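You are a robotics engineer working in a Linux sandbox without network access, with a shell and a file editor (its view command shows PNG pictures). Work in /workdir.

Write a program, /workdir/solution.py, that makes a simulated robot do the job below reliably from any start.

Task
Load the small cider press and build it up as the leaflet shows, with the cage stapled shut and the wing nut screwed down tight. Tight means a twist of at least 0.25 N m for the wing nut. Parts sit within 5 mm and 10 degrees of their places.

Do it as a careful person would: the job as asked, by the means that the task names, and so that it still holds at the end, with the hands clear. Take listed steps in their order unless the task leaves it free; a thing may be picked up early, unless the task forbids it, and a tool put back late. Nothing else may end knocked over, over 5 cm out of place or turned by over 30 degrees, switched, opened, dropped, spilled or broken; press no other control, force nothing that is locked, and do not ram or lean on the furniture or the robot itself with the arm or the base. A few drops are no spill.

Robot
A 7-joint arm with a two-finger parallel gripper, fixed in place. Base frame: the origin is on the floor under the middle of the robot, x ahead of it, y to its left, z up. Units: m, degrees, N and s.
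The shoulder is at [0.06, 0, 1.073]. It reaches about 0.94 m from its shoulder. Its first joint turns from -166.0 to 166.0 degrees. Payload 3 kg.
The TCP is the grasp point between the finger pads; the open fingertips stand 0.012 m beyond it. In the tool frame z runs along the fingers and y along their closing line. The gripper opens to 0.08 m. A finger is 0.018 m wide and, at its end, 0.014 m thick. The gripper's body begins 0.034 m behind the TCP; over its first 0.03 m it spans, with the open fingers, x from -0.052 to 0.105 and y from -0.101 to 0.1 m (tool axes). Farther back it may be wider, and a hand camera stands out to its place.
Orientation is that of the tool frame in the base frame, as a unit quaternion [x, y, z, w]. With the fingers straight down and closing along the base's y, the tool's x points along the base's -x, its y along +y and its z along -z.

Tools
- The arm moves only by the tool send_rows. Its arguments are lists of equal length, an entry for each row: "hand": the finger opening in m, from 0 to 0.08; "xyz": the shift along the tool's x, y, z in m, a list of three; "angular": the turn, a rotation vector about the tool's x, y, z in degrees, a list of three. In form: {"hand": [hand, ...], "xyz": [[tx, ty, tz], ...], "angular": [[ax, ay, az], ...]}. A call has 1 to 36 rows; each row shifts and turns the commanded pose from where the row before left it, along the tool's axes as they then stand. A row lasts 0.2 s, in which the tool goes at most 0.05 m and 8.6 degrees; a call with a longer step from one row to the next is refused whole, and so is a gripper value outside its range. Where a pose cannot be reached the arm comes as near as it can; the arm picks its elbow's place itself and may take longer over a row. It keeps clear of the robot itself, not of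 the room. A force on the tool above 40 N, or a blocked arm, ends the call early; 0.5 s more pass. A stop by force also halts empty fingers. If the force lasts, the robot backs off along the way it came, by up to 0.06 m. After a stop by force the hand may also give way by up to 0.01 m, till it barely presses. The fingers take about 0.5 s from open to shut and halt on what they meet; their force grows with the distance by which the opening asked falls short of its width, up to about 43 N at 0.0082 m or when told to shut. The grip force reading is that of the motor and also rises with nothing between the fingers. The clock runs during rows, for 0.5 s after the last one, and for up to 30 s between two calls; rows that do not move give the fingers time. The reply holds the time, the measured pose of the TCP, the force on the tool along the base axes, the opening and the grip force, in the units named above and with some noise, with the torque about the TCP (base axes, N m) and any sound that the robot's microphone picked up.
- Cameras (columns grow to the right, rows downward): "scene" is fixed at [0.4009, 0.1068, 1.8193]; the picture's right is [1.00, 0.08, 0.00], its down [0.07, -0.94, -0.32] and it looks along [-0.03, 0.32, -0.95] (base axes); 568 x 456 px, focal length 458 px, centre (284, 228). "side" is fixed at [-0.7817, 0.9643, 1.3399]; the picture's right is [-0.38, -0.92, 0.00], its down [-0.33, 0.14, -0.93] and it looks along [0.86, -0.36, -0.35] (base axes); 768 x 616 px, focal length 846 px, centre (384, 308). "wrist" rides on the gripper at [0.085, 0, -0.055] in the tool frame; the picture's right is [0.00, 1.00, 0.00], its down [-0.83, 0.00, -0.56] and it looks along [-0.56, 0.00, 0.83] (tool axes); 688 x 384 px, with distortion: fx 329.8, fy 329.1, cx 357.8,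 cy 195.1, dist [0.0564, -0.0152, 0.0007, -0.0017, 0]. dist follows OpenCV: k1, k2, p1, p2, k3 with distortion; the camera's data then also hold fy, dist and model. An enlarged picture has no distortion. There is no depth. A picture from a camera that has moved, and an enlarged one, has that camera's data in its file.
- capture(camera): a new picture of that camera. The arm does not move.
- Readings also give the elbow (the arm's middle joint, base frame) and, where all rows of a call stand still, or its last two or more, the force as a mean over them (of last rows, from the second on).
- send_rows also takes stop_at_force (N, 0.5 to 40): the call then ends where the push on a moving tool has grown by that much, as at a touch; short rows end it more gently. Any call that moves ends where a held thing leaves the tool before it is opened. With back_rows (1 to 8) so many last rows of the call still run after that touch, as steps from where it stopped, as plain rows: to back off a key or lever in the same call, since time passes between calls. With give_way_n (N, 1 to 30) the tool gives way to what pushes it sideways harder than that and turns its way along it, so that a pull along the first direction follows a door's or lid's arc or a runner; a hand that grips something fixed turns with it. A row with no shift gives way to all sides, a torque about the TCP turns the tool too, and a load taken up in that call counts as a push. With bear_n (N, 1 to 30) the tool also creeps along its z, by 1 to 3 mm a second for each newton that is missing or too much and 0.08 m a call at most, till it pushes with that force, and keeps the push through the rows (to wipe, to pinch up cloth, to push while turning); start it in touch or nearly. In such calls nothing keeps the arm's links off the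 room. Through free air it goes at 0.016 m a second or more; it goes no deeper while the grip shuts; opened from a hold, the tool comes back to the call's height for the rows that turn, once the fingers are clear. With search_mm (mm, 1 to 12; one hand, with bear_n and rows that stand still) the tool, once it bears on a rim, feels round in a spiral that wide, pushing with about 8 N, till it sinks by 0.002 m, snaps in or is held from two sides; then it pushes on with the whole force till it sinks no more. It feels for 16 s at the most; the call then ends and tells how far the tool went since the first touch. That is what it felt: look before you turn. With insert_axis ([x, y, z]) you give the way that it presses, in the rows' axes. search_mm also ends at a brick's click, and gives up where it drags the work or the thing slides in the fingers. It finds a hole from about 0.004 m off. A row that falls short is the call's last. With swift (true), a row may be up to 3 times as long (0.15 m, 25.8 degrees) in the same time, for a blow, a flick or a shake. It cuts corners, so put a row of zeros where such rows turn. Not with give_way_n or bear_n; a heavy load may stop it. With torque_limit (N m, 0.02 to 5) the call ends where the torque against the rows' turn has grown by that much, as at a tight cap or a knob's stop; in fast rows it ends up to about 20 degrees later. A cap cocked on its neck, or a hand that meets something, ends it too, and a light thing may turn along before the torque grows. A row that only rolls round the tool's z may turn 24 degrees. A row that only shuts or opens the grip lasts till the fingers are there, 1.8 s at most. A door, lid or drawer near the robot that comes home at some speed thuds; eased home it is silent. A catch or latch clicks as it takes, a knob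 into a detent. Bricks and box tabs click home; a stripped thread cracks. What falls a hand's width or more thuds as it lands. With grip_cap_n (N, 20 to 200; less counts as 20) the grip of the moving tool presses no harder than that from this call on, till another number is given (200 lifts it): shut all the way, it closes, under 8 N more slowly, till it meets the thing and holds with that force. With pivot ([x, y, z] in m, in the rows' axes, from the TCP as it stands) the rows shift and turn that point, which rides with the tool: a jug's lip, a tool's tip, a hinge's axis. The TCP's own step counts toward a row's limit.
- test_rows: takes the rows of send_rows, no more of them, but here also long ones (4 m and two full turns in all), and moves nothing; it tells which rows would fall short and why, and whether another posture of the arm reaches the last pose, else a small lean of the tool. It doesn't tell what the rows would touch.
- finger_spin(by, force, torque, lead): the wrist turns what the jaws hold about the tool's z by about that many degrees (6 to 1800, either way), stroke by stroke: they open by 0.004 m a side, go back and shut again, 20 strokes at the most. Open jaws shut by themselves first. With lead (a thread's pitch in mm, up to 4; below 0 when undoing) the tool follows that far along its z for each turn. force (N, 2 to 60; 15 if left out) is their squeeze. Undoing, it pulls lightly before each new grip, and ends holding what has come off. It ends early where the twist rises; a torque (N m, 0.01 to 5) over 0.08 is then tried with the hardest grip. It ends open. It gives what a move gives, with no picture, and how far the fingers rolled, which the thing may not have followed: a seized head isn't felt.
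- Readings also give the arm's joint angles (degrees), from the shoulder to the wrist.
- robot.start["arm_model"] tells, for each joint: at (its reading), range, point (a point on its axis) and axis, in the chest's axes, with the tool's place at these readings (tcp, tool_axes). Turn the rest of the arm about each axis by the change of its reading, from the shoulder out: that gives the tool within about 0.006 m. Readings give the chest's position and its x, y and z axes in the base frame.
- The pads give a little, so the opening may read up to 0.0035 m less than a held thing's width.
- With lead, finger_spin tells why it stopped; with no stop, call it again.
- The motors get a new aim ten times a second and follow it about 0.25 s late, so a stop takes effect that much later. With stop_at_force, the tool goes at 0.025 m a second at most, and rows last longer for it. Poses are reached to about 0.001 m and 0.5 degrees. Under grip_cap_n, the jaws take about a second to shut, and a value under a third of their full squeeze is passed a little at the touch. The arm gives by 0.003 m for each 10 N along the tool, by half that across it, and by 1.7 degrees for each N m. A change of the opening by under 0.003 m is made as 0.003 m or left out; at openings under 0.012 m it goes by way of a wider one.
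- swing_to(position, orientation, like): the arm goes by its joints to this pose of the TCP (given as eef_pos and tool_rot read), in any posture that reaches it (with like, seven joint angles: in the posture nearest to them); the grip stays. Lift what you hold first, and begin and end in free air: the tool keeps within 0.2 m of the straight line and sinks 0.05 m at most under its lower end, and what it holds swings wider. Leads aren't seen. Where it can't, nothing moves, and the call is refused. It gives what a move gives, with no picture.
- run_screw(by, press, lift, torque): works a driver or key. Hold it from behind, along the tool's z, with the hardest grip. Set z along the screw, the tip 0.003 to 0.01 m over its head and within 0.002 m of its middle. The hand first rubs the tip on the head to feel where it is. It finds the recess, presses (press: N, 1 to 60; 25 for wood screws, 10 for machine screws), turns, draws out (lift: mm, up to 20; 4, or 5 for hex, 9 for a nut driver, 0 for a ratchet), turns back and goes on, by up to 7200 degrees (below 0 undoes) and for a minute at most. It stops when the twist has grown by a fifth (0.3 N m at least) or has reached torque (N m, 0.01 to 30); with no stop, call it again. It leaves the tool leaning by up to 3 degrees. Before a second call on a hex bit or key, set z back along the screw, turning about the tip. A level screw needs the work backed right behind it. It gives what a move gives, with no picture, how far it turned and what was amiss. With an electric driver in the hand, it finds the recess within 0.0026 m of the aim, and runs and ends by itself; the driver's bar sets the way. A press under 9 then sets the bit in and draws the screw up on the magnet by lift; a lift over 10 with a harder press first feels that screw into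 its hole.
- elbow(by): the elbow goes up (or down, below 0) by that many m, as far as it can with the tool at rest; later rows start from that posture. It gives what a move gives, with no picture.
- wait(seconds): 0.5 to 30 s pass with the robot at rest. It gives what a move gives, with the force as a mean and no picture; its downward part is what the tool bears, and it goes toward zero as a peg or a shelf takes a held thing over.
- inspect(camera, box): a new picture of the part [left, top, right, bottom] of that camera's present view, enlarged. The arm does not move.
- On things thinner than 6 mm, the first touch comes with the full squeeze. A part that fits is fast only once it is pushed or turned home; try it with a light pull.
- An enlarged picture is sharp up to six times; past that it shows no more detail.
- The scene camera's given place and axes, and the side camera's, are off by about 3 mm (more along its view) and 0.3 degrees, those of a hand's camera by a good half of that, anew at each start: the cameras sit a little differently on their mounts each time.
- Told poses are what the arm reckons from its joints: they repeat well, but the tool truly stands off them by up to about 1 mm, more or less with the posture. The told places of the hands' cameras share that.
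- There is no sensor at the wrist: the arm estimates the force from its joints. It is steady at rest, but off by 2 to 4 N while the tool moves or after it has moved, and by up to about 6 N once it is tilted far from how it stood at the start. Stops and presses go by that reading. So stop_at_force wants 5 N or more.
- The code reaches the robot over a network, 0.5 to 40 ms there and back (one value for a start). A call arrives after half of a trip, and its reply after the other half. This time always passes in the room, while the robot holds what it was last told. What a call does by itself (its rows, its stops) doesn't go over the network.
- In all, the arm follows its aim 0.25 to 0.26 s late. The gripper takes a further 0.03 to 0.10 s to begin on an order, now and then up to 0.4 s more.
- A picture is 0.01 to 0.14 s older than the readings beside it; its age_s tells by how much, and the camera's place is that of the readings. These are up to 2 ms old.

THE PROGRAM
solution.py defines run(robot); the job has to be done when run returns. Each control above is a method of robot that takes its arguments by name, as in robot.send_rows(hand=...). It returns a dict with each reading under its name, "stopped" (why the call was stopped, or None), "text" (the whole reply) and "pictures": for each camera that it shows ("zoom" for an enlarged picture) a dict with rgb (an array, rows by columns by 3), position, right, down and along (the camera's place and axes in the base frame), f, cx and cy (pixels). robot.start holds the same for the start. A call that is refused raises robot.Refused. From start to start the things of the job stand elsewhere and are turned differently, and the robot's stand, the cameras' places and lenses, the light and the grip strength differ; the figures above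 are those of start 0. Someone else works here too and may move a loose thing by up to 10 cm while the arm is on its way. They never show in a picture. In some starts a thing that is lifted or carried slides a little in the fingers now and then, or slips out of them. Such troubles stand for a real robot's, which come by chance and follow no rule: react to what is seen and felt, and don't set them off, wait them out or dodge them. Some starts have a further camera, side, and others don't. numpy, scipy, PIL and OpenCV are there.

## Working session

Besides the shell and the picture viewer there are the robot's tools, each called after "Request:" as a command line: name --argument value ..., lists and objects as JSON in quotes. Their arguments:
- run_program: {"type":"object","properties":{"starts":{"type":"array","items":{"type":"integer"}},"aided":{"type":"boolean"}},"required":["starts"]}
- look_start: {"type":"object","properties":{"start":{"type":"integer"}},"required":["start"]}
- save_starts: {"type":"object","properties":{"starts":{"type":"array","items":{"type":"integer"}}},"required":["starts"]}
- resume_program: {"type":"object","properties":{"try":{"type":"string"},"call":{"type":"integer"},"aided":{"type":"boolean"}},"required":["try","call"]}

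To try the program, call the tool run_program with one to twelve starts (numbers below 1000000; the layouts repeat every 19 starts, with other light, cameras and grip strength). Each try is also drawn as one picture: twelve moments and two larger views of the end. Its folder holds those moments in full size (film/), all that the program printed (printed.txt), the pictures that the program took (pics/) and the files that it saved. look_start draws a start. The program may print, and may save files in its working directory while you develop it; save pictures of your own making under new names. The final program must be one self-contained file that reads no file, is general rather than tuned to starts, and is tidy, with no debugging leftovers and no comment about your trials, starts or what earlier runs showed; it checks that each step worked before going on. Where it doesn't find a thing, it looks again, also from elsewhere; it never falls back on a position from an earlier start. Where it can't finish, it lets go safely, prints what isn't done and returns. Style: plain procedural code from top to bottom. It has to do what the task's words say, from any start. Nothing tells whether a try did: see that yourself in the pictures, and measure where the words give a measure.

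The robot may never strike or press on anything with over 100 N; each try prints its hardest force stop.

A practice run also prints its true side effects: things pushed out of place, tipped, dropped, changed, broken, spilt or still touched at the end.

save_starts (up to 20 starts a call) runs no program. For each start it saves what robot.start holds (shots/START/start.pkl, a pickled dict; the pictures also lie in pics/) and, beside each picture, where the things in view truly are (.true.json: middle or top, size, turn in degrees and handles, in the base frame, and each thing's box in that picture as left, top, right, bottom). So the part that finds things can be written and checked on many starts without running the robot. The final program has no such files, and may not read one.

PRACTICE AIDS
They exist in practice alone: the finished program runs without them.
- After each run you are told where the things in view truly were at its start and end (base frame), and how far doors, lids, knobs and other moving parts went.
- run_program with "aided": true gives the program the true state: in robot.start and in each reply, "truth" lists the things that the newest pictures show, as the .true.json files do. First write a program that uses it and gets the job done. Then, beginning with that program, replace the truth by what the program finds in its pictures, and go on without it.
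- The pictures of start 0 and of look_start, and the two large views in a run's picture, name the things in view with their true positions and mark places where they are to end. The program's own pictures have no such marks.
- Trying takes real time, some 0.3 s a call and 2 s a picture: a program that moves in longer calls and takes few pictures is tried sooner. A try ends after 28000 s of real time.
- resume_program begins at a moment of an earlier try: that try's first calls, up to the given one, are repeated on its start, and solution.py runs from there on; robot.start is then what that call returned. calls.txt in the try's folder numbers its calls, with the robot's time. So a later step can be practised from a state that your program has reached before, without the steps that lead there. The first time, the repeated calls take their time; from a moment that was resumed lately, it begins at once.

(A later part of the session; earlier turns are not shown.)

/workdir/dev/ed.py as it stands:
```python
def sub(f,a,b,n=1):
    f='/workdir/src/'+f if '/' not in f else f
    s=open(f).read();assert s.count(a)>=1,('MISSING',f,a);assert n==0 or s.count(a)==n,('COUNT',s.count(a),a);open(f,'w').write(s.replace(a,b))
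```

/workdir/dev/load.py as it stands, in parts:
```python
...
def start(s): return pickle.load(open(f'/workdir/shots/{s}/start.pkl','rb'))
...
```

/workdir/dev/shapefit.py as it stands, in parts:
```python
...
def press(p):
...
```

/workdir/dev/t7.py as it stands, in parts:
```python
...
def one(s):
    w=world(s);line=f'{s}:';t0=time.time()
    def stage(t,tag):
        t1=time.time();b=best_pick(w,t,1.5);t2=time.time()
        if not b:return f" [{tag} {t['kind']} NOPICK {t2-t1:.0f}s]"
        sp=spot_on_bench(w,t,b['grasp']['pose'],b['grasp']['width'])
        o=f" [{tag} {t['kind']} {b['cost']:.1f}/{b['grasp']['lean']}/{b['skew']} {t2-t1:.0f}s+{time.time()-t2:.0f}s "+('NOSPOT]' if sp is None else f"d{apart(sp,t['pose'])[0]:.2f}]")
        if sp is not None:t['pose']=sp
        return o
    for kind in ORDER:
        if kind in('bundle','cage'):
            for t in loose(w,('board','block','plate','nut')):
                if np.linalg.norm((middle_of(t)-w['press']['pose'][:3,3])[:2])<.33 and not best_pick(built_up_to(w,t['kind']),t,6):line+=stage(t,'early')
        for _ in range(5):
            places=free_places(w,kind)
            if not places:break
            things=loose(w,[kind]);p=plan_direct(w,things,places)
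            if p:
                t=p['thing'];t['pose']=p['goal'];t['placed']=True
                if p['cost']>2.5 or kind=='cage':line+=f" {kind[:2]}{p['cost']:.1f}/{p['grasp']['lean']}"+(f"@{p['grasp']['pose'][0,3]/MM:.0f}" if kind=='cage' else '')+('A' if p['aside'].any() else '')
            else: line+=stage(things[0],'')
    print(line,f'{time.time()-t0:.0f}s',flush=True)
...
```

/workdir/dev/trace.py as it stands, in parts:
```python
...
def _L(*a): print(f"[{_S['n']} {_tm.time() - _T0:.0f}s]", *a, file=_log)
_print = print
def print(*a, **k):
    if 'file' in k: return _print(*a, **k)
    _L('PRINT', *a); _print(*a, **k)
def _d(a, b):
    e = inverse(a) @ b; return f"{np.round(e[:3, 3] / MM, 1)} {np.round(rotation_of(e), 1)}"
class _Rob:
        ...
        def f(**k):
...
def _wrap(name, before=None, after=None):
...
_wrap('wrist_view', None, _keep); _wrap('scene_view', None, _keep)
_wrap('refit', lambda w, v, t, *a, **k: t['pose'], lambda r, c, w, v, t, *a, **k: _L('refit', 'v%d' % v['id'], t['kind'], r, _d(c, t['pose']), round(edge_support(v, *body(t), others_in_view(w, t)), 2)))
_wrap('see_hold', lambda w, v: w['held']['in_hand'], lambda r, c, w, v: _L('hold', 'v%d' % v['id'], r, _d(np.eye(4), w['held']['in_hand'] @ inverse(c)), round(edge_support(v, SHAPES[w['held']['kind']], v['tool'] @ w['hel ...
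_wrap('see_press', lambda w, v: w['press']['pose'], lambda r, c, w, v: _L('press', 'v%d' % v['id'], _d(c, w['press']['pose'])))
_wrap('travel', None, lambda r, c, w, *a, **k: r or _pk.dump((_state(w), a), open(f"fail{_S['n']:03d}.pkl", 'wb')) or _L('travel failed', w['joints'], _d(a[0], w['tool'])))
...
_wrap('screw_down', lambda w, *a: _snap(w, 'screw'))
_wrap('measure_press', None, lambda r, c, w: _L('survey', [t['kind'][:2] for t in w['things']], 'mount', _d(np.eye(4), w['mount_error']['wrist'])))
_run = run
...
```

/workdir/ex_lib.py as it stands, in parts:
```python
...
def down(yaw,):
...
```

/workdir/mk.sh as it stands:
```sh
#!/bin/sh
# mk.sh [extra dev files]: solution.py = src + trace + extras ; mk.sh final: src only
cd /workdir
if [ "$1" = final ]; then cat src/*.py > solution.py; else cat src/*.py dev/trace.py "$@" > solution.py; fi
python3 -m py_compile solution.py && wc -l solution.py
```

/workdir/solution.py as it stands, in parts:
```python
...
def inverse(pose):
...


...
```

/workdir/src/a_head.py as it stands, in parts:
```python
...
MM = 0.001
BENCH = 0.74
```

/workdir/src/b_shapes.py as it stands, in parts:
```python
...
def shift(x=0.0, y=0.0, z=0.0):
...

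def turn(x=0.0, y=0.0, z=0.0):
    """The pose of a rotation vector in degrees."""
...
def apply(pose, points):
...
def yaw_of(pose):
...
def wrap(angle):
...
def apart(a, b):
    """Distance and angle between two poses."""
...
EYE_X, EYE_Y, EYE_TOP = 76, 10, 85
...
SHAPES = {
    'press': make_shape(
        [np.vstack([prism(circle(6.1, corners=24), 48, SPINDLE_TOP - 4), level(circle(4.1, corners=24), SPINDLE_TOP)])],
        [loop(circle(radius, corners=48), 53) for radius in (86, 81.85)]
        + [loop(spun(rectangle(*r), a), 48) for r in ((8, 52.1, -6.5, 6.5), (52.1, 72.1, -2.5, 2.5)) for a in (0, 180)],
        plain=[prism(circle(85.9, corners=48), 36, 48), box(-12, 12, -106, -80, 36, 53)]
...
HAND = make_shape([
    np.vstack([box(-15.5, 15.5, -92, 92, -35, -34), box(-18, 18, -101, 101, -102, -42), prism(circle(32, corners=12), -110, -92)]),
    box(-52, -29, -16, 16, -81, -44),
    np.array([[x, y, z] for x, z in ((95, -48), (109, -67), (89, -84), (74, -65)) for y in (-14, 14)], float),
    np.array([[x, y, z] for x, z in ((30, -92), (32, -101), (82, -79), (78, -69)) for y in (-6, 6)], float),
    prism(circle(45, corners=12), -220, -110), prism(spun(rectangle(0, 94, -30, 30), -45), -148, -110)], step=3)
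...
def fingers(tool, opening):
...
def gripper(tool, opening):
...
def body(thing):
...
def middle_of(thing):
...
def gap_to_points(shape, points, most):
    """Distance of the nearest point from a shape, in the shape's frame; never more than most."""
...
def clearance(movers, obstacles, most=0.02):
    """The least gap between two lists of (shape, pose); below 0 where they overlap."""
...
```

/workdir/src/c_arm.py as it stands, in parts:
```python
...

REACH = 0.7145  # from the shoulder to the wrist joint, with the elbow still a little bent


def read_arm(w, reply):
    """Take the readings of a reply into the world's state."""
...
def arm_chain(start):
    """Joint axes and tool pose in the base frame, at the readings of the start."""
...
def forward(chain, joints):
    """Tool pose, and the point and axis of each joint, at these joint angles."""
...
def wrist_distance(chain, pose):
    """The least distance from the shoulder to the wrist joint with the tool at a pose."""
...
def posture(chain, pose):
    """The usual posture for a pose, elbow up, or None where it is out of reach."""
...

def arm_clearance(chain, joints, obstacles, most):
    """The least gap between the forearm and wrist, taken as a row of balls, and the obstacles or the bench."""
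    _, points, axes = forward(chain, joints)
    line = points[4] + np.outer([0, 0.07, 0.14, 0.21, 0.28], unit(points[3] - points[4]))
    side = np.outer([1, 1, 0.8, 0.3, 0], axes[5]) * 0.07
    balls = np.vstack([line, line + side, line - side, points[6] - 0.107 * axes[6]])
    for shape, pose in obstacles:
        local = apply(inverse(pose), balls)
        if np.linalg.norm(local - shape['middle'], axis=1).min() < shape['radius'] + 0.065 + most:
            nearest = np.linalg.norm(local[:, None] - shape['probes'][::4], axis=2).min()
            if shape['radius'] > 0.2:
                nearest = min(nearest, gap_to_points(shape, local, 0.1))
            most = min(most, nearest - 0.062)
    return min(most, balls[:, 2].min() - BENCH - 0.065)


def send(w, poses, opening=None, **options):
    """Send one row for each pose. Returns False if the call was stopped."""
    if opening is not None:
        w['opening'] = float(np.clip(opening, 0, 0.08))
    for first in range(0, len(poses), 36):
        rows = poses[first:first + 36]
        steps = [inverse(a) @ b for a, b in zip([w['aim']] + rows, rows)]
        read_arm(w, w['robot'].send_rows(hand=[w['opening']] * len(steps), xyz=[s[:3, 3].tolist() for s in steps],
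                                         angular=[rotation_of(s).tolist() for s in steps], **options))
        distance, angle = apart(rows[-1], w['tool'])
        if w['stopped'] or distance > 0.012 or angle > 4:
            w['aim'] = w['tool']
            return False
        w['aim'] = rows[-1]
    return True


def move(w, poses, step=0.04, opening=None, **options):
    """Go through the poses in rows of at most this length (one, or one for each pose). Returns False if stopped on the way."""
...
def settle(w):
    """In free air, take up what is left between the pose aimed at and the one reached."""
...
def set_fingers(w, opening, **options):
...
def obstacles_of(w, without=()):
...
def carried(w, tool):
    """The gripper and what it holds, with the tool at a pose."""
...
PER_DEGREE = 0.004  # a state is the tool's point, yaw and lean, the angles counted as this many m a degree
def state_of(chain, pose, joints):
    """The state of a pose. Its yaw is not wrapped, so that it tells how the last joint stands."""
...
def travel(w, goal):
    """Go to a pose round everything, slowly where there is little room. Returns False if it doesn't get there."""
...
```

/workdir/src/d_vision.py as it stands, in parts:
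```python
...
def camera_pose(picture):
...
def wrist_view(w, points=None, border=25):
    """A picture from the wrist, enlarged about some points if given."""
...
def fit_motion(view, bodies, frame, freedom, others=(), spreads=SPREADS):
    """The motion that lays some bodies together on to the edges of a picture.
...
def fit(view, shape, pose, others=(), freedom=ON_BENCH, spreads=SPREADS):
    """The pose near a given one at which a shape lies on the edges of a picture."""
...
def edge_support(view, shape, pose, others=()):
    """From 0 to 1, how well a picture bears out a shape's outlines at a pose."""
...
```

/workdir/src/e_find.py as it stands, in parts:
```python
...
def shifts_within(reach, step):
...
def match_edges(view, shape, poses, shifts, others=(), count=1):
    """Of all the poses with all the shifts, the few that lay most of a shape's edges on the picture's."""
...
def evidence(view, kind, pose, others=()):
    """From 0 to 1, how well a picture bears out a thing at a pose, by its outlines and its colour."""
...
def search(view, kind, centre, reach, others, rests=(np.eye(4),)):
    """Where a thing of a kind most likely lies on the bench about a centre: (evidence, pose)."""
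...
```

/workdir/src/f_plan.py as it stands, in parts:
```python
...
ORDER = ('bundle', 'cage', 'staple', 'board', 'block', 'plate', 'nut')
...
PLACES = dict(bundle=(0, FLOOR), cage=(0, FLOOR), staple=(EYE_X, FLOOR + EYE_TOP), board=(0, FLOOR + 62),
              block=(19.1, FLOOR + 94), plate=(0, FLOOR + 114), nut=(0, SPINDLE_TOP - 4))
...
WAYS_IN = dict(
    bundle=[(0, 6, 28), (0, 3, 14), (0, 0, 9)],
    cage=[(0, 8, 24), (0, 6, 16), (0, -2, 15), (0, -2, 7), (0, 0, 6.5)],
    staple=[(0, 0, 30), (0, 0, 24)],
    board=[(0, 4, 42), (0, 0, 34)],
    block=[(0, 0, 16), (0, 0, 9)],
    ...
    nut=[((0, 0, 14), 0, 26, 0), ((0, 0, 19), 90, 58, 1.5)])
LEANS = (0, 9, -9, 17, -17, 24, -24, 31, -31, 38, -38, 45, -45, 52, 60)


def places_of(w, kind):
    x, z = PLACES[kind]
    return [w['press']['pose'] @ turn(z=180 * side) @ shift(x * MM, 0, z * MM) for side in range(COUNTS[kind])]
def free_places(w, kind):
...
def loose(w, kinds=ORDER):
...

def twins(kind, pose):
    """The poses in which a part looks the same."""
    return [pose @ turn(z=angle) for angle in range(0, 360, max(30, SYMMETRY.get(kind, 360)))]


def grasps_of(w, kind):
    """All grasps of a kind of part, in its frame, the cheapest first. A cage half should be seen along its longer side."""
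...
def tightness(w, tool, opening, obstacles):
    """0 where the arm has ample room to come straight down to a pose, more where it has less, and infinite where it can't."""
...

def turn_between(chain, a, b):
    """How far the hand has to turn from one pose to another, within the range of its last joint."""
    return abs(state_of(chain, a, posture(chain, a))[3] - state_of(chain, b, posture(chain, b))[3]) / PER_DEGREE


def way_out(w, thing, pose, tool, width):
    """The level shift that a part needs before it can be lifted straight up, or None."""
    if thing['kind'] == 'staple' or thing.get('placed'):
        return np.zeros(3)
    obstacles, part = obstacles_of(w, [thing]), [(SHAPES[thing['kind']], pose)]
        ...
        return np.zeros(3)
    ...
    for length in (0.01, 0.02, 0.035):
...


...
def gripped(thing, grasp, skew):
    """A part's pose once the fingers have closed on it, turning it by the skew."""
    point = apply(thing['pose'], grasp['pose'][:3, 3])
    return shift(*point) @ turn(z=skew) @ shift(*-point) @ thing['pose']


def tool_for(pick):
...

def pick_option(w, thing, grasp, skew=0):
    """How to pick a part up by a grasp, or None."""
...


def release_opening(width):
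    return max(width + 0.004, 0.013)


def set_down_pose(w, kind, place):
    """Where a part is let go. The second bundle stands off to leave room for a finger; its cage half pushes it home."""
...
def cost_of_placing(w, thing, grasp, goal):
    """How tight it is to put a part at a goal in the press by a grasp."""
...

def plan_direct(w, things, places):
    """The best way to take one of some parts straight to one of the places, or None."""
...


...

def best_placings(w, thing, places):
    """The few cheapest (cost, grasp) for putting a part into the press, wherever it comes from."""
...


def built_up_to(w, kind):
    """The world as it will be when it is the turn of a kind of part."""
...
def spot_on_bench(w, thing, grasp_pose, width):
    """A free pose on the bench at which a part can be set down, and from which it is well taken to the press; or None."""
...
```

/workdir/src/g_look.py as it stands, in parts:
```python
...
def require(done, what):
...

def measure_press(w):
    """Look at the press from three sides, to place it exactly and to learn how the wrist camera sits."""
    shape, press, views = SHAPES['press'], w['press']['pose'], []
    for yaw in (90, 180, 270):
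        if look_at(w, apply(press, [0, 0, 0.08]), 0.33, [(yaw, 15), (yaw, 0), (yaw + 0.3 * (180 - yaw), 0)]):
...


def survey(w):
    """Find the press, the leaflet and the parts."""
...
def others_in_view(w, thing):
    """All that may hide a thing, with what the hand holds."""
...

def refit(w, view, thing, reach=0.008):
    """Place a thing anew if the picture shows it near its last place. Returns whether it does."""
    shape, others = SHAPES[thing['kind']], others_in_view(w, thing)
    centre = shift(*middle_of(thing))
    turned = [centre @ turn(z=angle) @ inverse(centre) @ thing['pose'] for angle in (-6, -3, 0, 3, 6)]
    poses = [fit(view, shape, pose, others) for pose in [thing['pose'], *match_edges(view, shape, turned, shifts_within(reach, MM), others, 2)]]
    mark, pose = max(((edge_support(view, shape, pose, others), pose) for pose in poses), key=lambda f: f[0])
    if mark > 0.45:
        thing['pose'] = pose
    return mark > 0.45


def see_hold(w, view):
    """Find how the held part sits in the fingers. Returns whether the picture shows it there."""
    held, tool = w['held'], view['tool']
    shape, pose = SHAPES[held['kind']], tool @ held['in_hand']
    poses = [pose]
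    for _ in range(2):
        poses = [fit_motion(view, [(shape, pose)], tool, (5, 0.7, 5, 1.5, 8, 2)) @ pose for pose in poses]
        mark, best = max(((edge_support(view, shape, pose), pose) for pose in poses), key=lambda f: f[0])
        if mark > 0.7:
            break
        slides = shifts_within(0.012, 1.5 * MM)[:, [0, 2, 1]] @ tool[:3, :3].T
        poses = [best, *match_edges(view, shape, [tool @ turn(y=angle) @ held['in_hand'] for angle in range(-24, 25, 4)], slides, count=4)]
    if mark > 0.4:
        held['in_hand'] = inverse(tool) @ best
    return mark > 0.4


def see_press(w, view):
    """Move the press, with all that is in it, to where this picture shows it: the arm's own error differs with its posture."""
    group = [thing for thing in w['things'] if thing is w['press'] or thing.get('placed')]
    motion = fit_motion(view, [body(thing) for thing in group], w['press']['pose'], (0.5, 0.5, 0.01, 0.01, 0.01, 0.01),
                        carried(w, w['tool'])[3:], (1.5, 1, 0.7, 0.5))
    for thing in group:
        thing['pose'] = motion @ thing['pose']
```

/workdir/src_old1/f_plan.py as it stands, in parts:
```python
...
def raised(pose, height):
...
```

View /workdir/a.png

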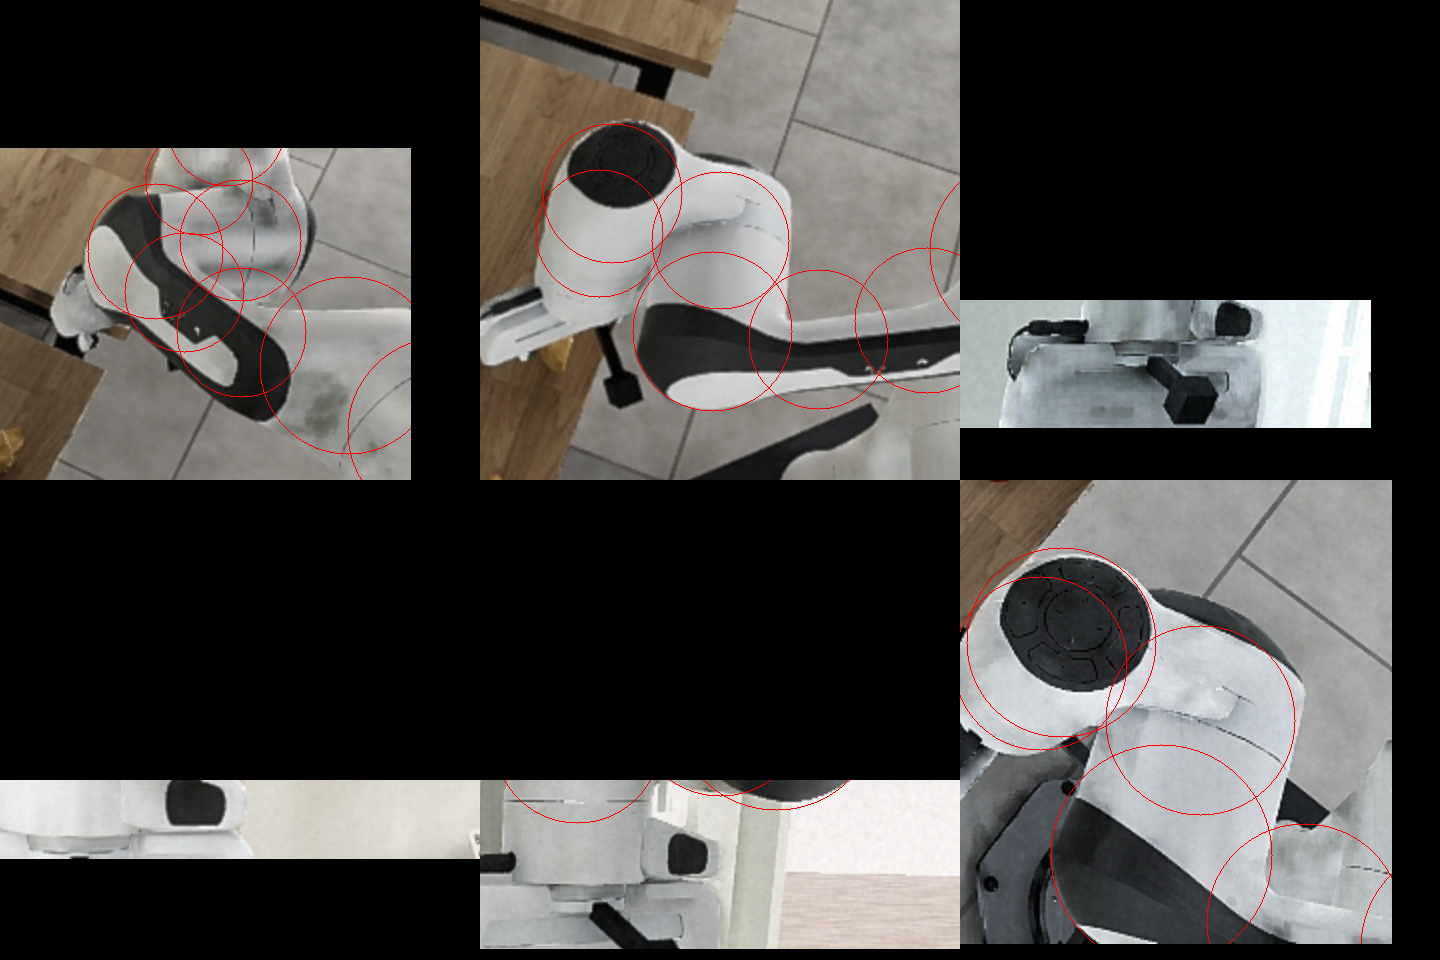

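```bash
cd /workdir && python3 - <<'E'
exec(open('dev/ed.py').read())
s=open('src/c_arm.py').read();i=s.index('def arm_clearance');j=s.index('def send')
s=s[:i]+'''def arm_clearance(chain, joints, obstacles, most):
    """The least gap between the forearm and wrist, taken as balls, and the obstacles or the bench."""
    _, points, axes = forward(chain, joints)
    balls = np.vstack([points[4] + FOREARM[:, :2] @ [-axes[4], axes[5]], points[6] - np.outer([0.09, 0.145], axes[6])])
    radii = np.r_[FOREARM[:, 2], 0.052, 0.054]
    for shape, pose in obstacles:
        local = apply(inverse(pose), balls)
        for ball, radius in zip(local, radii):
            if np.linalg.norm(ball - shape['middle']) < shape['radius'] + radius + most:
                nearest = np.linalg.norm(ball - shape['probes'], axis=1).min()
                if shape['radius'] > 0.2:
                    nearest = min(nearest, gap_to_points(shape, ball[None], 0.1))
                most = min(most, nearest - radius)
    return min(most, (balls[:, 2] - radii).min() - BENCH)


'''+s[j:]
s=s.replace('''with the elbow still a little bent
''','''with the elbow still a little bent
# The forearm as balls: how far back from the wrist joint, how far along that joint's axis, and the radius.
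FOREARM = np.array([[0, 0, 66], [0, 75, 60], [70, 80, 50], [135, 65, 50], [190, 15, 64], [270, 0, 62]]) * MM
''')
open('src/c_arm.py','w').write(s)
sub('f_plan.py','''    """A part's pose once the fingers have closed on it, turning it by the skew."""
    point = apply(thing['pose'], grasp['pose'][:3, 3])
    return shift(*point) @ turn(z=skew) @ shift(*-point) @ thing['pose']''','''    """A part's pose once the fingers have closed on it, turning and tipping it by the two angles of the skew."""
    tool = thing['pose'] @ grasp['pose']
    tip = turn(*skew[1] * np.cross(tool[:3, 1], [0, 0, 1]))
    return shift(*tool[:3, 3]) @ turn(z=skew[0]) @ tip @ shift(*-tool[:3, 3]) @ thing['pose']''')
s=open('src/f_plan.py').read();i=s.index('def pick_option');j=s.index('def release_opening')
s=s[:i]+'''def cost_of_skew(skew):
    return abs(skew[0]) / 12 + abs(skew[1]) / 3


def pick_option(w, thing, grasp, skew=(0, 0)):
    """How to pick a part up by a grasp, or None."""
    tool = gripped(thing, grasp, skew) @ grasp['pose']
    if wrist_distance(w['chain'], tool) > REACH:
        return None
    pose, obstacles = gripped(thing, grasp, (skew[0], 0)), obstacles_of(w, [thing])
    angle = np.radians(abs(skew[0]) + abs(skew[1]))
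    for spare, cost in ((0.014, 0), (0.006, 0.6)):
        opening = max(grasp['width'] / np.cos(angle) + 0.02 * np.tan(angle) + spare, 0.014)
        if opening > 0.08 or clearance(gripper(tool, opening), [body(thing)], 0.002) < 0.0003:
            continue
        cost += tightness(w, tool, opening, obstacles) + cost_of_skew(skew)
        swept = [(SHAPES[thing['kind']], gripped(thing, grasp, (share * skew[0], 0))) for share in (0.33, 0.67, 1) if skew[0]]
        if np.isfinite(cost) and clearance(swept, obstacles, 0.002) >= 0.002:
            aside = way_out(w, thing, pose, tool, grasp['width'])
            if aside is not None:
                return dict(thing=thing, grasp=grasp, skew=skew, opening=opening, aside=aside, cost=cost + grasp['cost'])
    return None


'''+s[j:]
i=s.index('def plan_direct');j=s.index('def best_placings')
s=s[:i]+'''def best_goal(w, thing, grasp, places, start):
    """The cheapest (cost, goal) at which a part, coming from the tool pose start, can be put into one of the places."""
    kind, best = thing['kind'], (np.inf, None)
    for goal in (twin for place in places for twin in twins(kind, place)):
        cost = cost_of_placing(w, thing, grasp, goal)
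        if cost < best[0]:
            tool = set_down_pose(w, kind, goal) @ grasp['pose']
            turning = abs(state_of(w['chain'], tool, posture(w['chain'], tool))[3] - start[3]) / PER_DEGREE
            cost += turning / 600 + turning ** 2 * abs(grasp['lean']) / 1.5e6
            if kind == 'nut':
                cost += abs(posture(w['chain'], tool)[6] - FIRST_ROLL) / 100 - turning / 600
            best = min(best, (cost, goal), key=lambda b: b[0])
    return best


def plan_direct(w, things, places, skews=((0, 0),)):
    """The best way to take one of some parts straight to one of the places, or None."""
    kind, best = things[0]['kind'], None
    for skew, grasp, thing in product(skews, grasps_of(w, kind), things):
        if (best and grasp['cost'] + cost_of_skew(skew) + 0.3 >= best['cost']) or (kind == 'nut' and grasp['lean']):
            continue
        pick = pick_option(w, thing, grasp, skew)
        if pick and (best is None or pick['cost'] < best['cost']):
            tool = tool_for(pick)
            pick['cost'] += best_goal(w, thing, grasp, places, state_of(w['chain'], tool, posture(w['chain'], tool)))[0]
            if pick['cost'] < (best['cost'] if best else np.inf):
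                best = pick
    return best


def best_pick(w, thing, enough=0.0):
    """The best way to pick a part up at all, or None; the search ends at one that costs no more than enough."""
    best = None
    for skew, grasp in product(SKEWS, grasps_of(w, thing['kind'])):
        if best is None or enough < best['cost'] > grasp['cost'] + cost_of_skew(skew):
            pick = pick_option(w, thing, grasp, skew)
            if pick and (best is None or pick['cost'] < best['cost']):
                best = pick
    return best


'''+s[j:]
i=s.index('def turn_between');j=s.index('def way_out');s=s[:i]+s[j:]
s=s.replace('''-45, 52, 60)
''','''-45, 52, 60)
TIPS = [(0, angle) for angle in (0, 4, -4, 8, -8, 12, -12)]
SKEWS = TIPS[:5] + [(angle, 0) for angle in (20, -20, 35, -35, 48, -48, 58, -58)]
FIRST_ROLL, LAST_ROLL = -160, 100  # of the last joint, in screwing
''')
open('src/f_plan.py','w').write(s)
s=open('dev/t7.py').read()
s=s.replace("p=plan_direct(w,things,places)","p=plan_direct(w,things,places,TIPS if kind=='staple' else TIPS[:1])")
s=s.replace("t=p['thing'];t['pose']=p['goal']","t=p['thing'];T=tool_for(p);t['pose']=best_goal(w,t,p['grasp'],places,state_of(w['chain'],T,posture(w['chain'],T)))[1]").replace("+('A' if","+(str(p['skew']) if any(p['skew']) else '')+('A' if").replace("p['cost']>2.5 or kind=='cage'","p['cost']>3.5 or any(p['skew'])")
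open('dev/t7.py','w').write(s)
E
export OMP_NUM_THREADS=1 OPENBLAS_NUM_THREADS=1; timeout 575 python3 dev/t7.py 6 8 11 9 16 0
```

```text
8: st2.7/0(0, 4) bo4.4/-31 [ board 2.6/0/(0, 4) 7s+1s d0.31] bl4.0/-9 [ block 4.0/45/(35, 0) 0s+3s d0.25] 45s
6: [ block 6.6/38/(-48, 0) 6s+3s d0.28] 55s
11: ca5.5/52@-20 st5.9/52 [ board 1.3/9/(0, 0) 1s+1s d0.24] 36s
9: ca5.2/45@-20 [ board 0.9/-17/(0, 0) 0s+2s d0.26] bl6.7/24 31s
16: ca4.5/-45@-20 [ board 1.0/-9/(0, 0) 0s+1s d0.22] [ block 2.6/38/(20, 0) 0s+2s d0.24] 41s
0: [ cage 0.0/0/(0, 0) 0s+1s d0.18] [ board 3.7/52/(-35, 0) 9s+2s d0.34] 50s
```

```bash
cd /workdir && cat > src/h_handle.py <<'E'


# ---------------------------------------------------------------- picking up and setting down

GRIP = dict(bundle=25)
RESTS_ON = dict(staple='cage', board='cage', block='board')
NUDGES = [(0, 0, 0), (0, 0, 0), (2, 0, 0), (-2, 0, 0), (0, -2, 0), (0, 2, 0)]


def rise(w, height):
    """Go straight up, with care while the fingers are still beside something."""
    top = raised(w['aim'], height)
    return move(w, [raised(w['aim'], min(height, 0.025))], 0.006, stop_at_force=15) and (height <= 0.025 or move(w, [top], 0.02))


def holding(w):
    """Whether the fingers still hold their part. If they don't, it is taken as lost below them."""
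    thing = w['held']
    if thing and w['width'] < 0.4 * thing['width']:
        pose = w['tool'] @ thing['in_hand']
        thing.update(pose=shift(*pose[:2, 3], BENCH) @ turn(z=yaw_of(pose)), lost=True)
        w['held'] = None
        set_fingers(w, 0.03)
    return w['held'] is not None


def reach_for(w, pick):
    """Bring the open fingers round a part, looking twice on the way. Returns False if it has moved or something is in the way."""
    thing, planned = pick['thing'], tool_for(pick)
    if not travel(w, raised(planned, 0.07)):
        pick['grasp']['cost'] += 2
        return False
    set_fingers(w, pick['opening'])
    for height in (0.028, 0):
        if not find_near(w, wrist_view(w), thing):
            return False
        distance, angle = apart(planned, tool_for(pick))
        if distance > 0.007 or angle > 7:
            return False
        if not move(w, [raised(tool_for(pick), max(height, 0.022)), raised(tool_for(pick), height)], 0.005, stop_at_force=12):
            pick['grasp']['cost'] += 2
            return False
    settle(w)
    return True


def pick_up(w, pick):
    """Grip a part and lift it. Returns False, with empty fingers, if that fails."""
    thing, grasp = pick['thing'], pick['grasp']
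    if reach_for(w, pick):
        set_fingers(w, 0, grip_cap_n=GRIP.get(thing['kind'], 200))
        if abs(w['width'] - grasp['width']) < 0.005:
            thing.update(in_hand=inverse(w['tool']) @ gripped(thing, grasp, pick['skew']), width=w['width'], placed=False)
            thing['in_hand'][1, 3] = inverse(grasp['pose'])[1, 3]
            w['held'] = thing
            way = [shift(*pick['aside'] * share) @ raised(w['aim'], 0.003) for share in (0, 1)]
            move(w, way + [raised(way[-1], 0.03)], 0.006)
            if holding(w):
                see_hold(w, wrist_view(w))
            return holding(w)
        grasp['cost'] += 1
        set_fingers(w, pick['opening'])
    rise(w, max(0.005, tool_for(pick)[2, 3] + 0.07 - w['aim'][2, 3]))
    return False


def adapted(w, kind, goal):
    """A part's goal in the press, made to suit the parts that it rests on as they were seen."""
    poses = [inverse(goal) @ thing['pose'] for thing in w['things'] if thing['kind'] == RESTS_ON.get(kind) and thing.get('placed')]
    if kind in ('staple', 'block'):
        x, y = (EYE_X, EYE_Y) if kind == 'staple' else (PLACES['block'][0], 25)
        ends = [min(apply(pose, np.array([[-x, y, 0], [x, y, 0]]) * MM), key=lambda p: abs(p[0])) for pose in poses]
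        low, high = sorted(ends, key=lambda p: p[1])
        middle, (across, along, _) = (low + high) / 2, high - low
        return goal @ shift(middle[0], middle[1] * (kind == 'staple')) @ turn(z=-np.degrees(np.arctan2(across, along)))
    if kind == 'board':
        cage = min(poses, key=lambda pose: abs(yaw_of(pose)))
        return goal @ shift(0.7 * cage[0, 3], 0.5 * cage[1, 3] + 0.5 * MM)
    return set_down_pose(w, kind, goal)


def lower(w, goal_now, way, in_press):
    """Carry the held part along a way in, to the pose that goal_now gives, till it bears.

    Where it bears too soon, it is lifted, looked at and tried again a little
    to one side. Returns whether it got all the way down.
    """
    thing = w['held']

    def tool_at(offset, nudge=(0, 0, 0)):
        return goal_now() @ shift(*np.add(offset, nudge) * MM) @ inverse(thing['in_hand'])

    for nudge in NUDGES:
        for _ in range(3):
            if not (travel(w, tool_at(way[0])) and holding(w)):
                return False
            view = wrist_view(w)
            if not see_hold(w, view):
                return False
            if in_press:
                see_press(w, view, RESTS_ON.get(thing['kind']))
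            distance, angle = apart(w['aim'], tool_at(way[0]))
            if distance < 0.006 and angle < 6:
                break
        top = tool_at(way[0])
        if clearance([(HAND, tool_at((0, 0, 0)))], obstacles_of(w)) < 0.001:
            return False
        if move(w, [tool_at(offset, nudge) for offset in way], 0.004, stop_at_force=10):
            settle(w)
            move(w, [tool_at((0, 0, -3), nudge)], 0.0025, stop_at_force=8)
        if not holding(w):
            return False
        above = (w['tool'] - tool_at((0, 0, 0)))[2, 3]
        print(thing['kind'], 'down', round(above / MM, 1))
        if above < 0.0033:
            return True
        move(w, [raised(w['aim'], 0.004), top], 0.005, stop_at_force=15)
    return False


def let_go(w):
    """Open the fingers a little and take the hand up."""
    thing = w['held']
    thing['pose'], w['held'] = w['tool'] @ thing['in_hand'], None
    set_fingers(w, release_opening(w['width']))
    rise(w, 0.07)


def put_on_bench(w, spot):
    """Set the held part down at a pose outside the press. Returns whether the hand is empty."""
    thing = w['held']
    if lower(w, lambda: spot, WAYS_IN['staple'] if thing['kind'] == 'staple' else [(0, 0, 22), (0, 0, 6)], False):
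        let_go(w)
        thing['pose'] = spot
        find_near(w, wrist_view(w), thing)
    return not holding(w)


def put_in_press(w, grasp):
    """Put the held part into a free place and see that it sits there. Returns whether the hand is empty."""
    thing, kind = w['held'], w['held']['kind']
    distance, angle = apart(grasp['pose'], inverse(thing['in_hand']))
    held_by = grasp if distance < 0.003 and angle < 4.5 else dict(grasp, pose=inverse(thing['in_hand']))
    goal = best_goal(w, thing, held_by, free_places(w, kind), state_of(w['chain'], w['aim'], w['joints']))[1]
    if goal is None:
        return False
    place = inverse(w['press']['pose']) @ goal
    if not lower(w, lambda: adapted(w, kind, w['press']['pose'] @ place), WAYS_IN[kind], True):
        grasp['cost'] += 1
        return not holding(w)
    if kind == 'nut':
        screw_down(w)
        return True
    let_go(w)
    thing.update(pose=adapted(w, kind, w['press']['pose'] @ place), placed=True)
    view = wrist_view(w)
    see_press(w, view)
    thing['lost'] = not refit(w, view, thing)
    thing['placed'] = not thing['lost'] and sits_at(thing, w['press']['pose'] @ place)
    error = inverse(w['press']['pose'] @ place) @ thing['pose']
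    print(kind, thing['placed'], (error[:3, 3] / MM).round(1), round(yaw_of(error), 1))
    return True


def sits_at(thing, place):
    middle = apply(place, SHAPES[thing['kind']]['middle'])
    turned = abs(wrap(yaw_of(thing['pose']) - yaw_of(place))) * (thing['kind'] != 'plate')
    return np.linalg.norm(middle_of(thing) - middle) < 0.0036 and turned < 6


# ---------------------------------------------------------------- the wing nut

def screw_down(w):
    w['held']['placed'] = True
E
cat > src/i_run.py <<'E'


# ---------------------------------------------------------------- the job

def shift_part(w, pick, spot=None):
    """Pick a part up and put it into the press, or at a spot on the bench if one is given or the press won't take it."""
    thing, origin = pick['thing'], pick['thing']['pose']
    if not pick_up(w, pick) or (spot is None and put_in_press(w, pick['grasp'])):
        return
    thing['moves'] = thing.get('moves', 0) + 1
    if spot is not None and put_on_bench(w, spot):
        return
    spot = None if thing['kind'] == 'staple' else spot_on_bench(w, thing, inverse(thing['in_hand']), w['width'])
    require(put_on_bench(w, origin if spot is None else spot), f"a {thing['kind']} cannot be set down")


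def move_aside(w, thing, most=np.inf):
    """Move a part to where it is better taken from, if there is a pick that costs no more than most. Returns whether there is."""
    pick = best_pick(w, thing, 1.5)
    spot = spot_on_bench(w, thing, pick['grasp']['pose'], pick['grasp']['width']) if pick and pick['cost'] <= most else None
    if spot is not None:
        shift_part(w, pick, spot)
    return spot is not None


def next_step(w, kind):
    """Do one thing towards putting a part of this kind into the press."""
    for thing in loose(w, ORDER[3:]) if kind in ORDER[:2] else []:
        near = np.linalg.norm((middle_of(thing) - w['press']['pose'][:3, 3])[:2]) < 0.33
        if near and not best_pick(built_up_to(w, thing['kind']), thing, 8) and move_aside(w, thing):
            return
    things, places = loose(w, [kind]), free_places(w, kind)
    pick = plan_direct(w, things, places, TIPS if kind == 'staple' else TIPS[:1])
    if pick and kind != 'staple' and pick['cost'] > 3 and not pick['thing'].get('moves'):
        needless = pick['cost'] - best_placings(w, pick['thing'], places)[0][0]
        if needless > 2.5 and move_aside(w, pick['thing'], needless - 2):
            return
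    if pick:
        shift_part(w, pick)
    else:
        things.sort(key=lambda thing: thing.get('moves', 0))
        require(kind != 'staple' and any(move_aside(w, thing) for thing in things), f'no {kind} can be reached')


def build(w):
    for kind in ORDER:
        for _ in range(14):
            if any(thing.get('lost') for thing in w['things']):
                look_round(w)
            if not free_places(w, kind):
                break
            next_step(w, kind)
        require(not free_places(w, kind), f'a {kind} is not in its place')


def new_world(robot):
    start = robot.start
    w = dict(robot=robot, chain=arm_chain(start), lens=start['pictures'], things=[], grasps={}, held=None, opening=0.08,
             mount_error=dict(scene=np.eye(4), wrist=np.eye(4)))
    read_arm(w, start)
    w.update(aim=w['tool'], mount=inverse(w['tool']) @ camera_pose(start['pictures']['wrist']))
    return w


def run(robot):
    w = new_world(robot)
    try:
        survey(w)
        build(w)
    except RuntimeError as trouble:
        print('Not done:', trouble)
E
python3 - <<'E'
exec(open('/workdir/dev/ed.py').read())
s=open('/workdir/src/g_look.py').read();i=s.index('def refit')
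s=s[:i]+'''def refit(w, view, thing, reach=0.008):
    """Place a thing anew if the picture shows it near its last place. Returns how well it does, or 0."""
    shape, others = SHAPES[thing['kind']], others_in_view(w, thing)
    centre = shift(*middle_of(thing))
    turned = [centre @ turn(z=angle) @ inverse(centre) @ thing['pose'] for angle in (-6, -3, 0, 3, 6)]
    poses = [thing['pose'], *match_edges(view, shape, turned, shifts_within(reach, max(MM, reach / 14)), others, 2)]
    poses = [fit(view, shape, pose, others) for pose in poses]
    mark, pose = max(((edge_support(view, shape, pose, others), pose) for pose in poses), key=lambda f: f[0])
    if mark < 0.45:
        return 0
    thing['pose'] = pose
    return mark


def find_near(w, view, thing):
    """Place a loose thing by a wrist picture, also if it has been moved. One that isn't in it is marked as lost."""
    last = thing['pose']
    mark = refit(w, view, thing, 0.008 if in_press(w, thing) else 0.025)
    if mark < 0.7 and thing['kind'] != 'staple' and not in_press(w, thing):
        others = others_in_view(w, thing)
        found, pose = search(view, thing['kind'], apply(last, SHAPES[thing['kind']]['middle']), 0.14, others)
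        if found > max(0.5, 1.1 * evidence(view, thing['kind'], thing['pose'], others)):
            thing['pose'], mark = pose, found
    thing['lost'] = mark < 0.5
    return not thing['lost']


def look_round(w):
    require(False, 'lost')


def see_hold(w, view):
    """Find how the held part sits in the fingers. Returns whether the picture shows it there.

    Its distance from the camera is the least sure, so that is left as it was unless it has clearly changed.
    """
    held, tool = w['held'], view['tool']
    shape, last = SHAPES[held['kind']], tool @ held['in_hand']
    poses = [last]
    for _ in range(2):
        poses = [fit_motion(view, [(shape, pose)], tool, (5, 0.7, 5, 1.5, 8, 2)) @ pose for pose in poses]
        mark, best = max(((edge_support(view, shape, pose), pose) for pose in poses), key=lambda f: f[0])
        if mark > 0.7:
            break
        slides = shifts_within(0.012, 1.5 * MM)[:, [0, 2, 1]] @ tool[:3, :3].T
        poses = [best, *match_edges(view, shape, [tool @ turn(y=angle) @ held['in_hand'] for angle in range(-24, 25, 4)], slides, count=4)]
    if apart(best @ inverse(held['in_hand']), tool)[0] < 0.002:
        best = fit_motion(view, [(shape, last)], tool @ turn(y=-42), (5, 0.7, 0.03, 1.5, 8, 2)) @ last
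    if mark > 0.4:
        held['in_hand'] = inverse(tool) @ best
    return mark > 0.4


def see_press(w, view, kind=None):
    """Move the press, with all that is in it, to where this picture shows it: the arm's own error differs with its posture.

    Then the parts of a kind in it, if one is given, are placed one by one.
    """
    group = [thing for thing in w['things'] if thing is w['press'] or thing.get('placed')]
    motion = fit_motion(view, [body(thing) for thing in group], w['press']['pose'], (0.5, 0.5, 0.01, 0.01, 0.01, 0.01),
                        carried(w, w['tool'])[3:], (1.5, 1, 0.7, 0.5))
    for thing in group:
        thing['pose'] = motion @ thing['pose']
    for thing in group:
        if thing['kind'] == kind:
            thing['pose'] = fit(view, *body(thing), others_in_view(w, thing), (0.5, 0.5, 0.01, 0.01, 0.01, 0.5), (1.5, 1, 0.7, 0.5))
'''
s=s.replace("    measure_press(w)\n\n\ndef others","    w['bench'] = cv2.convexHull(np.float32(np.vstack([apply(pose, shape['corners']) for shape, pose in obstacles_of(w)])[:, :2]))\n    measure_press(w)\n\n\ndef others")
open('/workdir/src/g_look.py','w').write(s)
sub('f_plan.py',"    if thing['kind'] == 'staple' or thing.get('placed'):","    if thing['kind'] == 'staple' or in_press(w, thing):")
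sub('f_plan.py','''def twins(kind''','''def in_press(w, thing):
    return np.linalg.norm((middle_of(thing) - w['press']['pose'][:3, 3])[:2]) < 0.082


def twins(kind''')
sub('h_handle.py','way, in_press)','way, at_press)');sub('h_handle.py','            if in_press:','            if at_press:')
s=open('/workdir/dev/trace.py').read()
s=s.replace("_wrap('see_press', lambda w, v: w['press']['pose'], lambda r, c, w, v: _L('press', 'v%d' % v['id'], _d(c, w['press']['pose'])))",
"_wrap('see_press', lambda w, v, k=None: [(t, t['pose']) for t in w['things'] if t is w['press'] or (t['kind'] == k and t.get('placed'))], lambda r, c, w, v, k=None: _L('press', 'v%d' % v['id'], [_d(p, t['pose']) for t, p in c]))")
s=s.replace("t['kind'], r, _d(c, t['pose']), round(edge_support(v, *body(t), others_in_view(w, t)), 2)))","t['kind'], round(r, 2), _d(c, t['pose'])))")
s=s.replace("""def print(*a, **k):
    if 'file' in k: return _print(*a, **k)
    _L('PRINT', *a); _print(*a, **k)""","""def print(*a, **k):
    if 'file' in k: return _print(*a, **k)
    _L('PRINT', *a)
    if a[0] not in ORDER: _print(*a, **k)""")
s=s.replace("_wrap('measure_press'","_wrap('put_on_bench', lambda w, spot: _L('== bench', spot[:2, 3]))\n_wrap('measure_press'")
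open('/workdir/dev/trace.py','w').write(s)
E
cat > lg.sh <<'E'
#!/bin/sh
# lg.sh RUNDIR... : short log
for d in "$@"; do echo "# $d"; grep -v "  \. \| press v\|refit v[0-9]* [a-z]* 0\.[789]\|hold v[0-9]* True.* 0\.[789][0-9]* w\|the force on the tool changed by\|! elbow" /workdir/runs/$d/log.txt | sed 's/ aside \[0. 0. 0.\]//; s/ skew (0, 0)//; s/PRINT //; s/^\[\([0-9]*\) [0-9]*s\]/\1/; s/ t [0-9.]*$//' | cut -c1-${W:-150}; done
E
chmod +x lg.sh; ./mk.sh
```

```text
1653 solution.py
```

Request:
run_program --starts '[1,13]'

```text
start 1: the program ran to its end; ended at 225 s after 129 calls; force stops 0; side effects: none; picture: runs/015_start1/film.png
truly, at the start (base frame, m): pulp bundle middle [0.225, 0.404, 0.771], turned -103.0 degrees; cage half middle [0.422, 0.578, 0.786], turned -115.0 degrees; cage staple middle [0.242, 0.671, 0.767], turned -34.0 degrees; half-moon board middle [0.19, 0.557, 0.758], turned 147.0 degrees; press block middle [0.024, 0.582, 0.75], turned -25.0 degrees; pulp bundle middle [0.622, 0.013, 0.771], turned 94.0 degrees; cage half middle [0.638, 0.357, 0.786], turned 105.0 degrees; cage staple middle [0.274, 0.717, 0.767], turned -34.0 degrees; half-moon board middle [0.383, 0.268, 0.758], turned 79.0 degrees; press block middle [0.818, 0.196, 0.75], turned 74.0 degrees; pressure plate middle [0.438, 0.121, 0.75], turned 20.0 degrees; wing nut middle [0.546, 0.167, 0.755], turned 75.0 degrees
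truly, at the end (base frame, m): pulp bundle middle [0.447, 0.447, 0.815], turned -45.0 degrees; cage half middle [0.448, 0.449, 0.83], turned -45.0 degrees; cage staple middle [0.242, 0.671, 0.767], turned -35.0 degrees; half-moon board middle [0.19, 0.557, 0.758], turned 147.0 degrees; press block middle [0.024, 0.582, 0.75], turned -25.0 degrees; pulp bundle middle [0.403, 0.403, 0.815], turned 136.0 degrees; cage half middle [0.4, 0.401, 0.83], turned 135.0 degrees; cage staple middle [0.479, 0.372, 0.871], turned -44.0 degrees; half-moon board middle [0.383, 0.268, 0.758], turned 79.0 degrees; press block middle [0.818, 0.196, 0.75], turned 74.0 degrees; pressure plate middle [0.438, 0.121, 0.75], turned 20.0 degrees; wing nut middle [0.546, 0.167, 0.755], turned 75.0 degrees; staple block middle [0.258, 0.694, 0.753], turned -34.0 degrees
Not done: lost

start 13: the program crashed; ended at 431 s after 261 calls; force stops 0; side effects: tp nut is still touched; picture: runs/015_start13/film.png
truly, at the start (base frame, m): pulp bundle middle [0.187, 0.453, 0.771], turned -153.0 degrees; cage half middle [0.475, 0.581, 0.786], turned 167.0 degrees; cage staple middle [0.209, 0.668, 0.767], turned -28.0 degrees; half-moon board middle [0.265, 0.564, 0.758], turned 82.0 degrees; press block middle [0.039, 0.604, 0.75], turned -94.0 degrees; pulp bundle middle [0.237, 0.384, 0.771], turned 43.0 degrees; cage half middle [0.591, 0.437, 0.786], turned -156.0 degrees; cage staple middle [0.235, 0.718, 0.767], turned -28.0 degrees; half-moon board middle [0.394, 0.282, 0.758], turned 105.0 degrees; press block middle [0.613, 0.206, 0.75], turned -65.0 degrees; pressure plate middle [0.625, 0.034, 0.75], turned 119.0 degrees; wing nut middle [0.444, 0.131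, 0.755], turned 124.0 degrees
truly, at the end (base frame, m): pulp bundle middle [0.367, 0.438, 0.815], turned 134.0 degrees; cage half middle [0.365, 0.435, 0.83], turned 135.0 degrees; cage staple middle [0.337, 0.513, 0.871], turned -46.0 degrees; half-moon board middle [0.368, 0.437, 0.864], turned 135.0 degrees; press block middle [0.376, 0.473, 0.888], turned -44.0 degrees; pulp bundle middle [0.411, 0.482, 0.815], turned -45.0 degrees; cage half middle [0.414, 0.484, 0.83], turned -45.0 degrees; cage staple middle [0.443, 0.406, 0.871], turned -47.0 degrees; half-moon board middle [0.412, 0.483, 0.864], turned -45.0 degrees; press block middle [0.402, 0.446, 0.888], turned -44.0 degrees; pressure plate middle [0.389, 0.46, 0.908], turned 131.0 degrees; wing nut middle [0.39, 0.459, 0.949], turned -45.0 degrees; staple block middle [0.222, 0.693, 0.753], turned -28.0 degrees; leaflet middle [0.662, 0.669, 0.873], turned -45.0 degrees
Traceback (most recent call last):
  File "solution.py", line 1651, in run
    try: _run(_Rob(robot))
         ~~~~^^^^^^^^^^^^^
  File "solution.py", line 1593, in run
    build(w)
    ~~~~~^^^
  File "solution.py", line 1576, in build
    next_step(w, kind)
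    ~~~~~~~~~^^^^^^^^^
  File "solution.py", line 1557, in next_step
    pick = plan_direct(w, things, places, TIPS if kind == 'staple' else TIPS[:1])
  File "solution.py", line 1142, in plan_direct
    kind, best = things[0]['kind'], None
                 ~~~~~~^^^
IndexError: list index out of range
```

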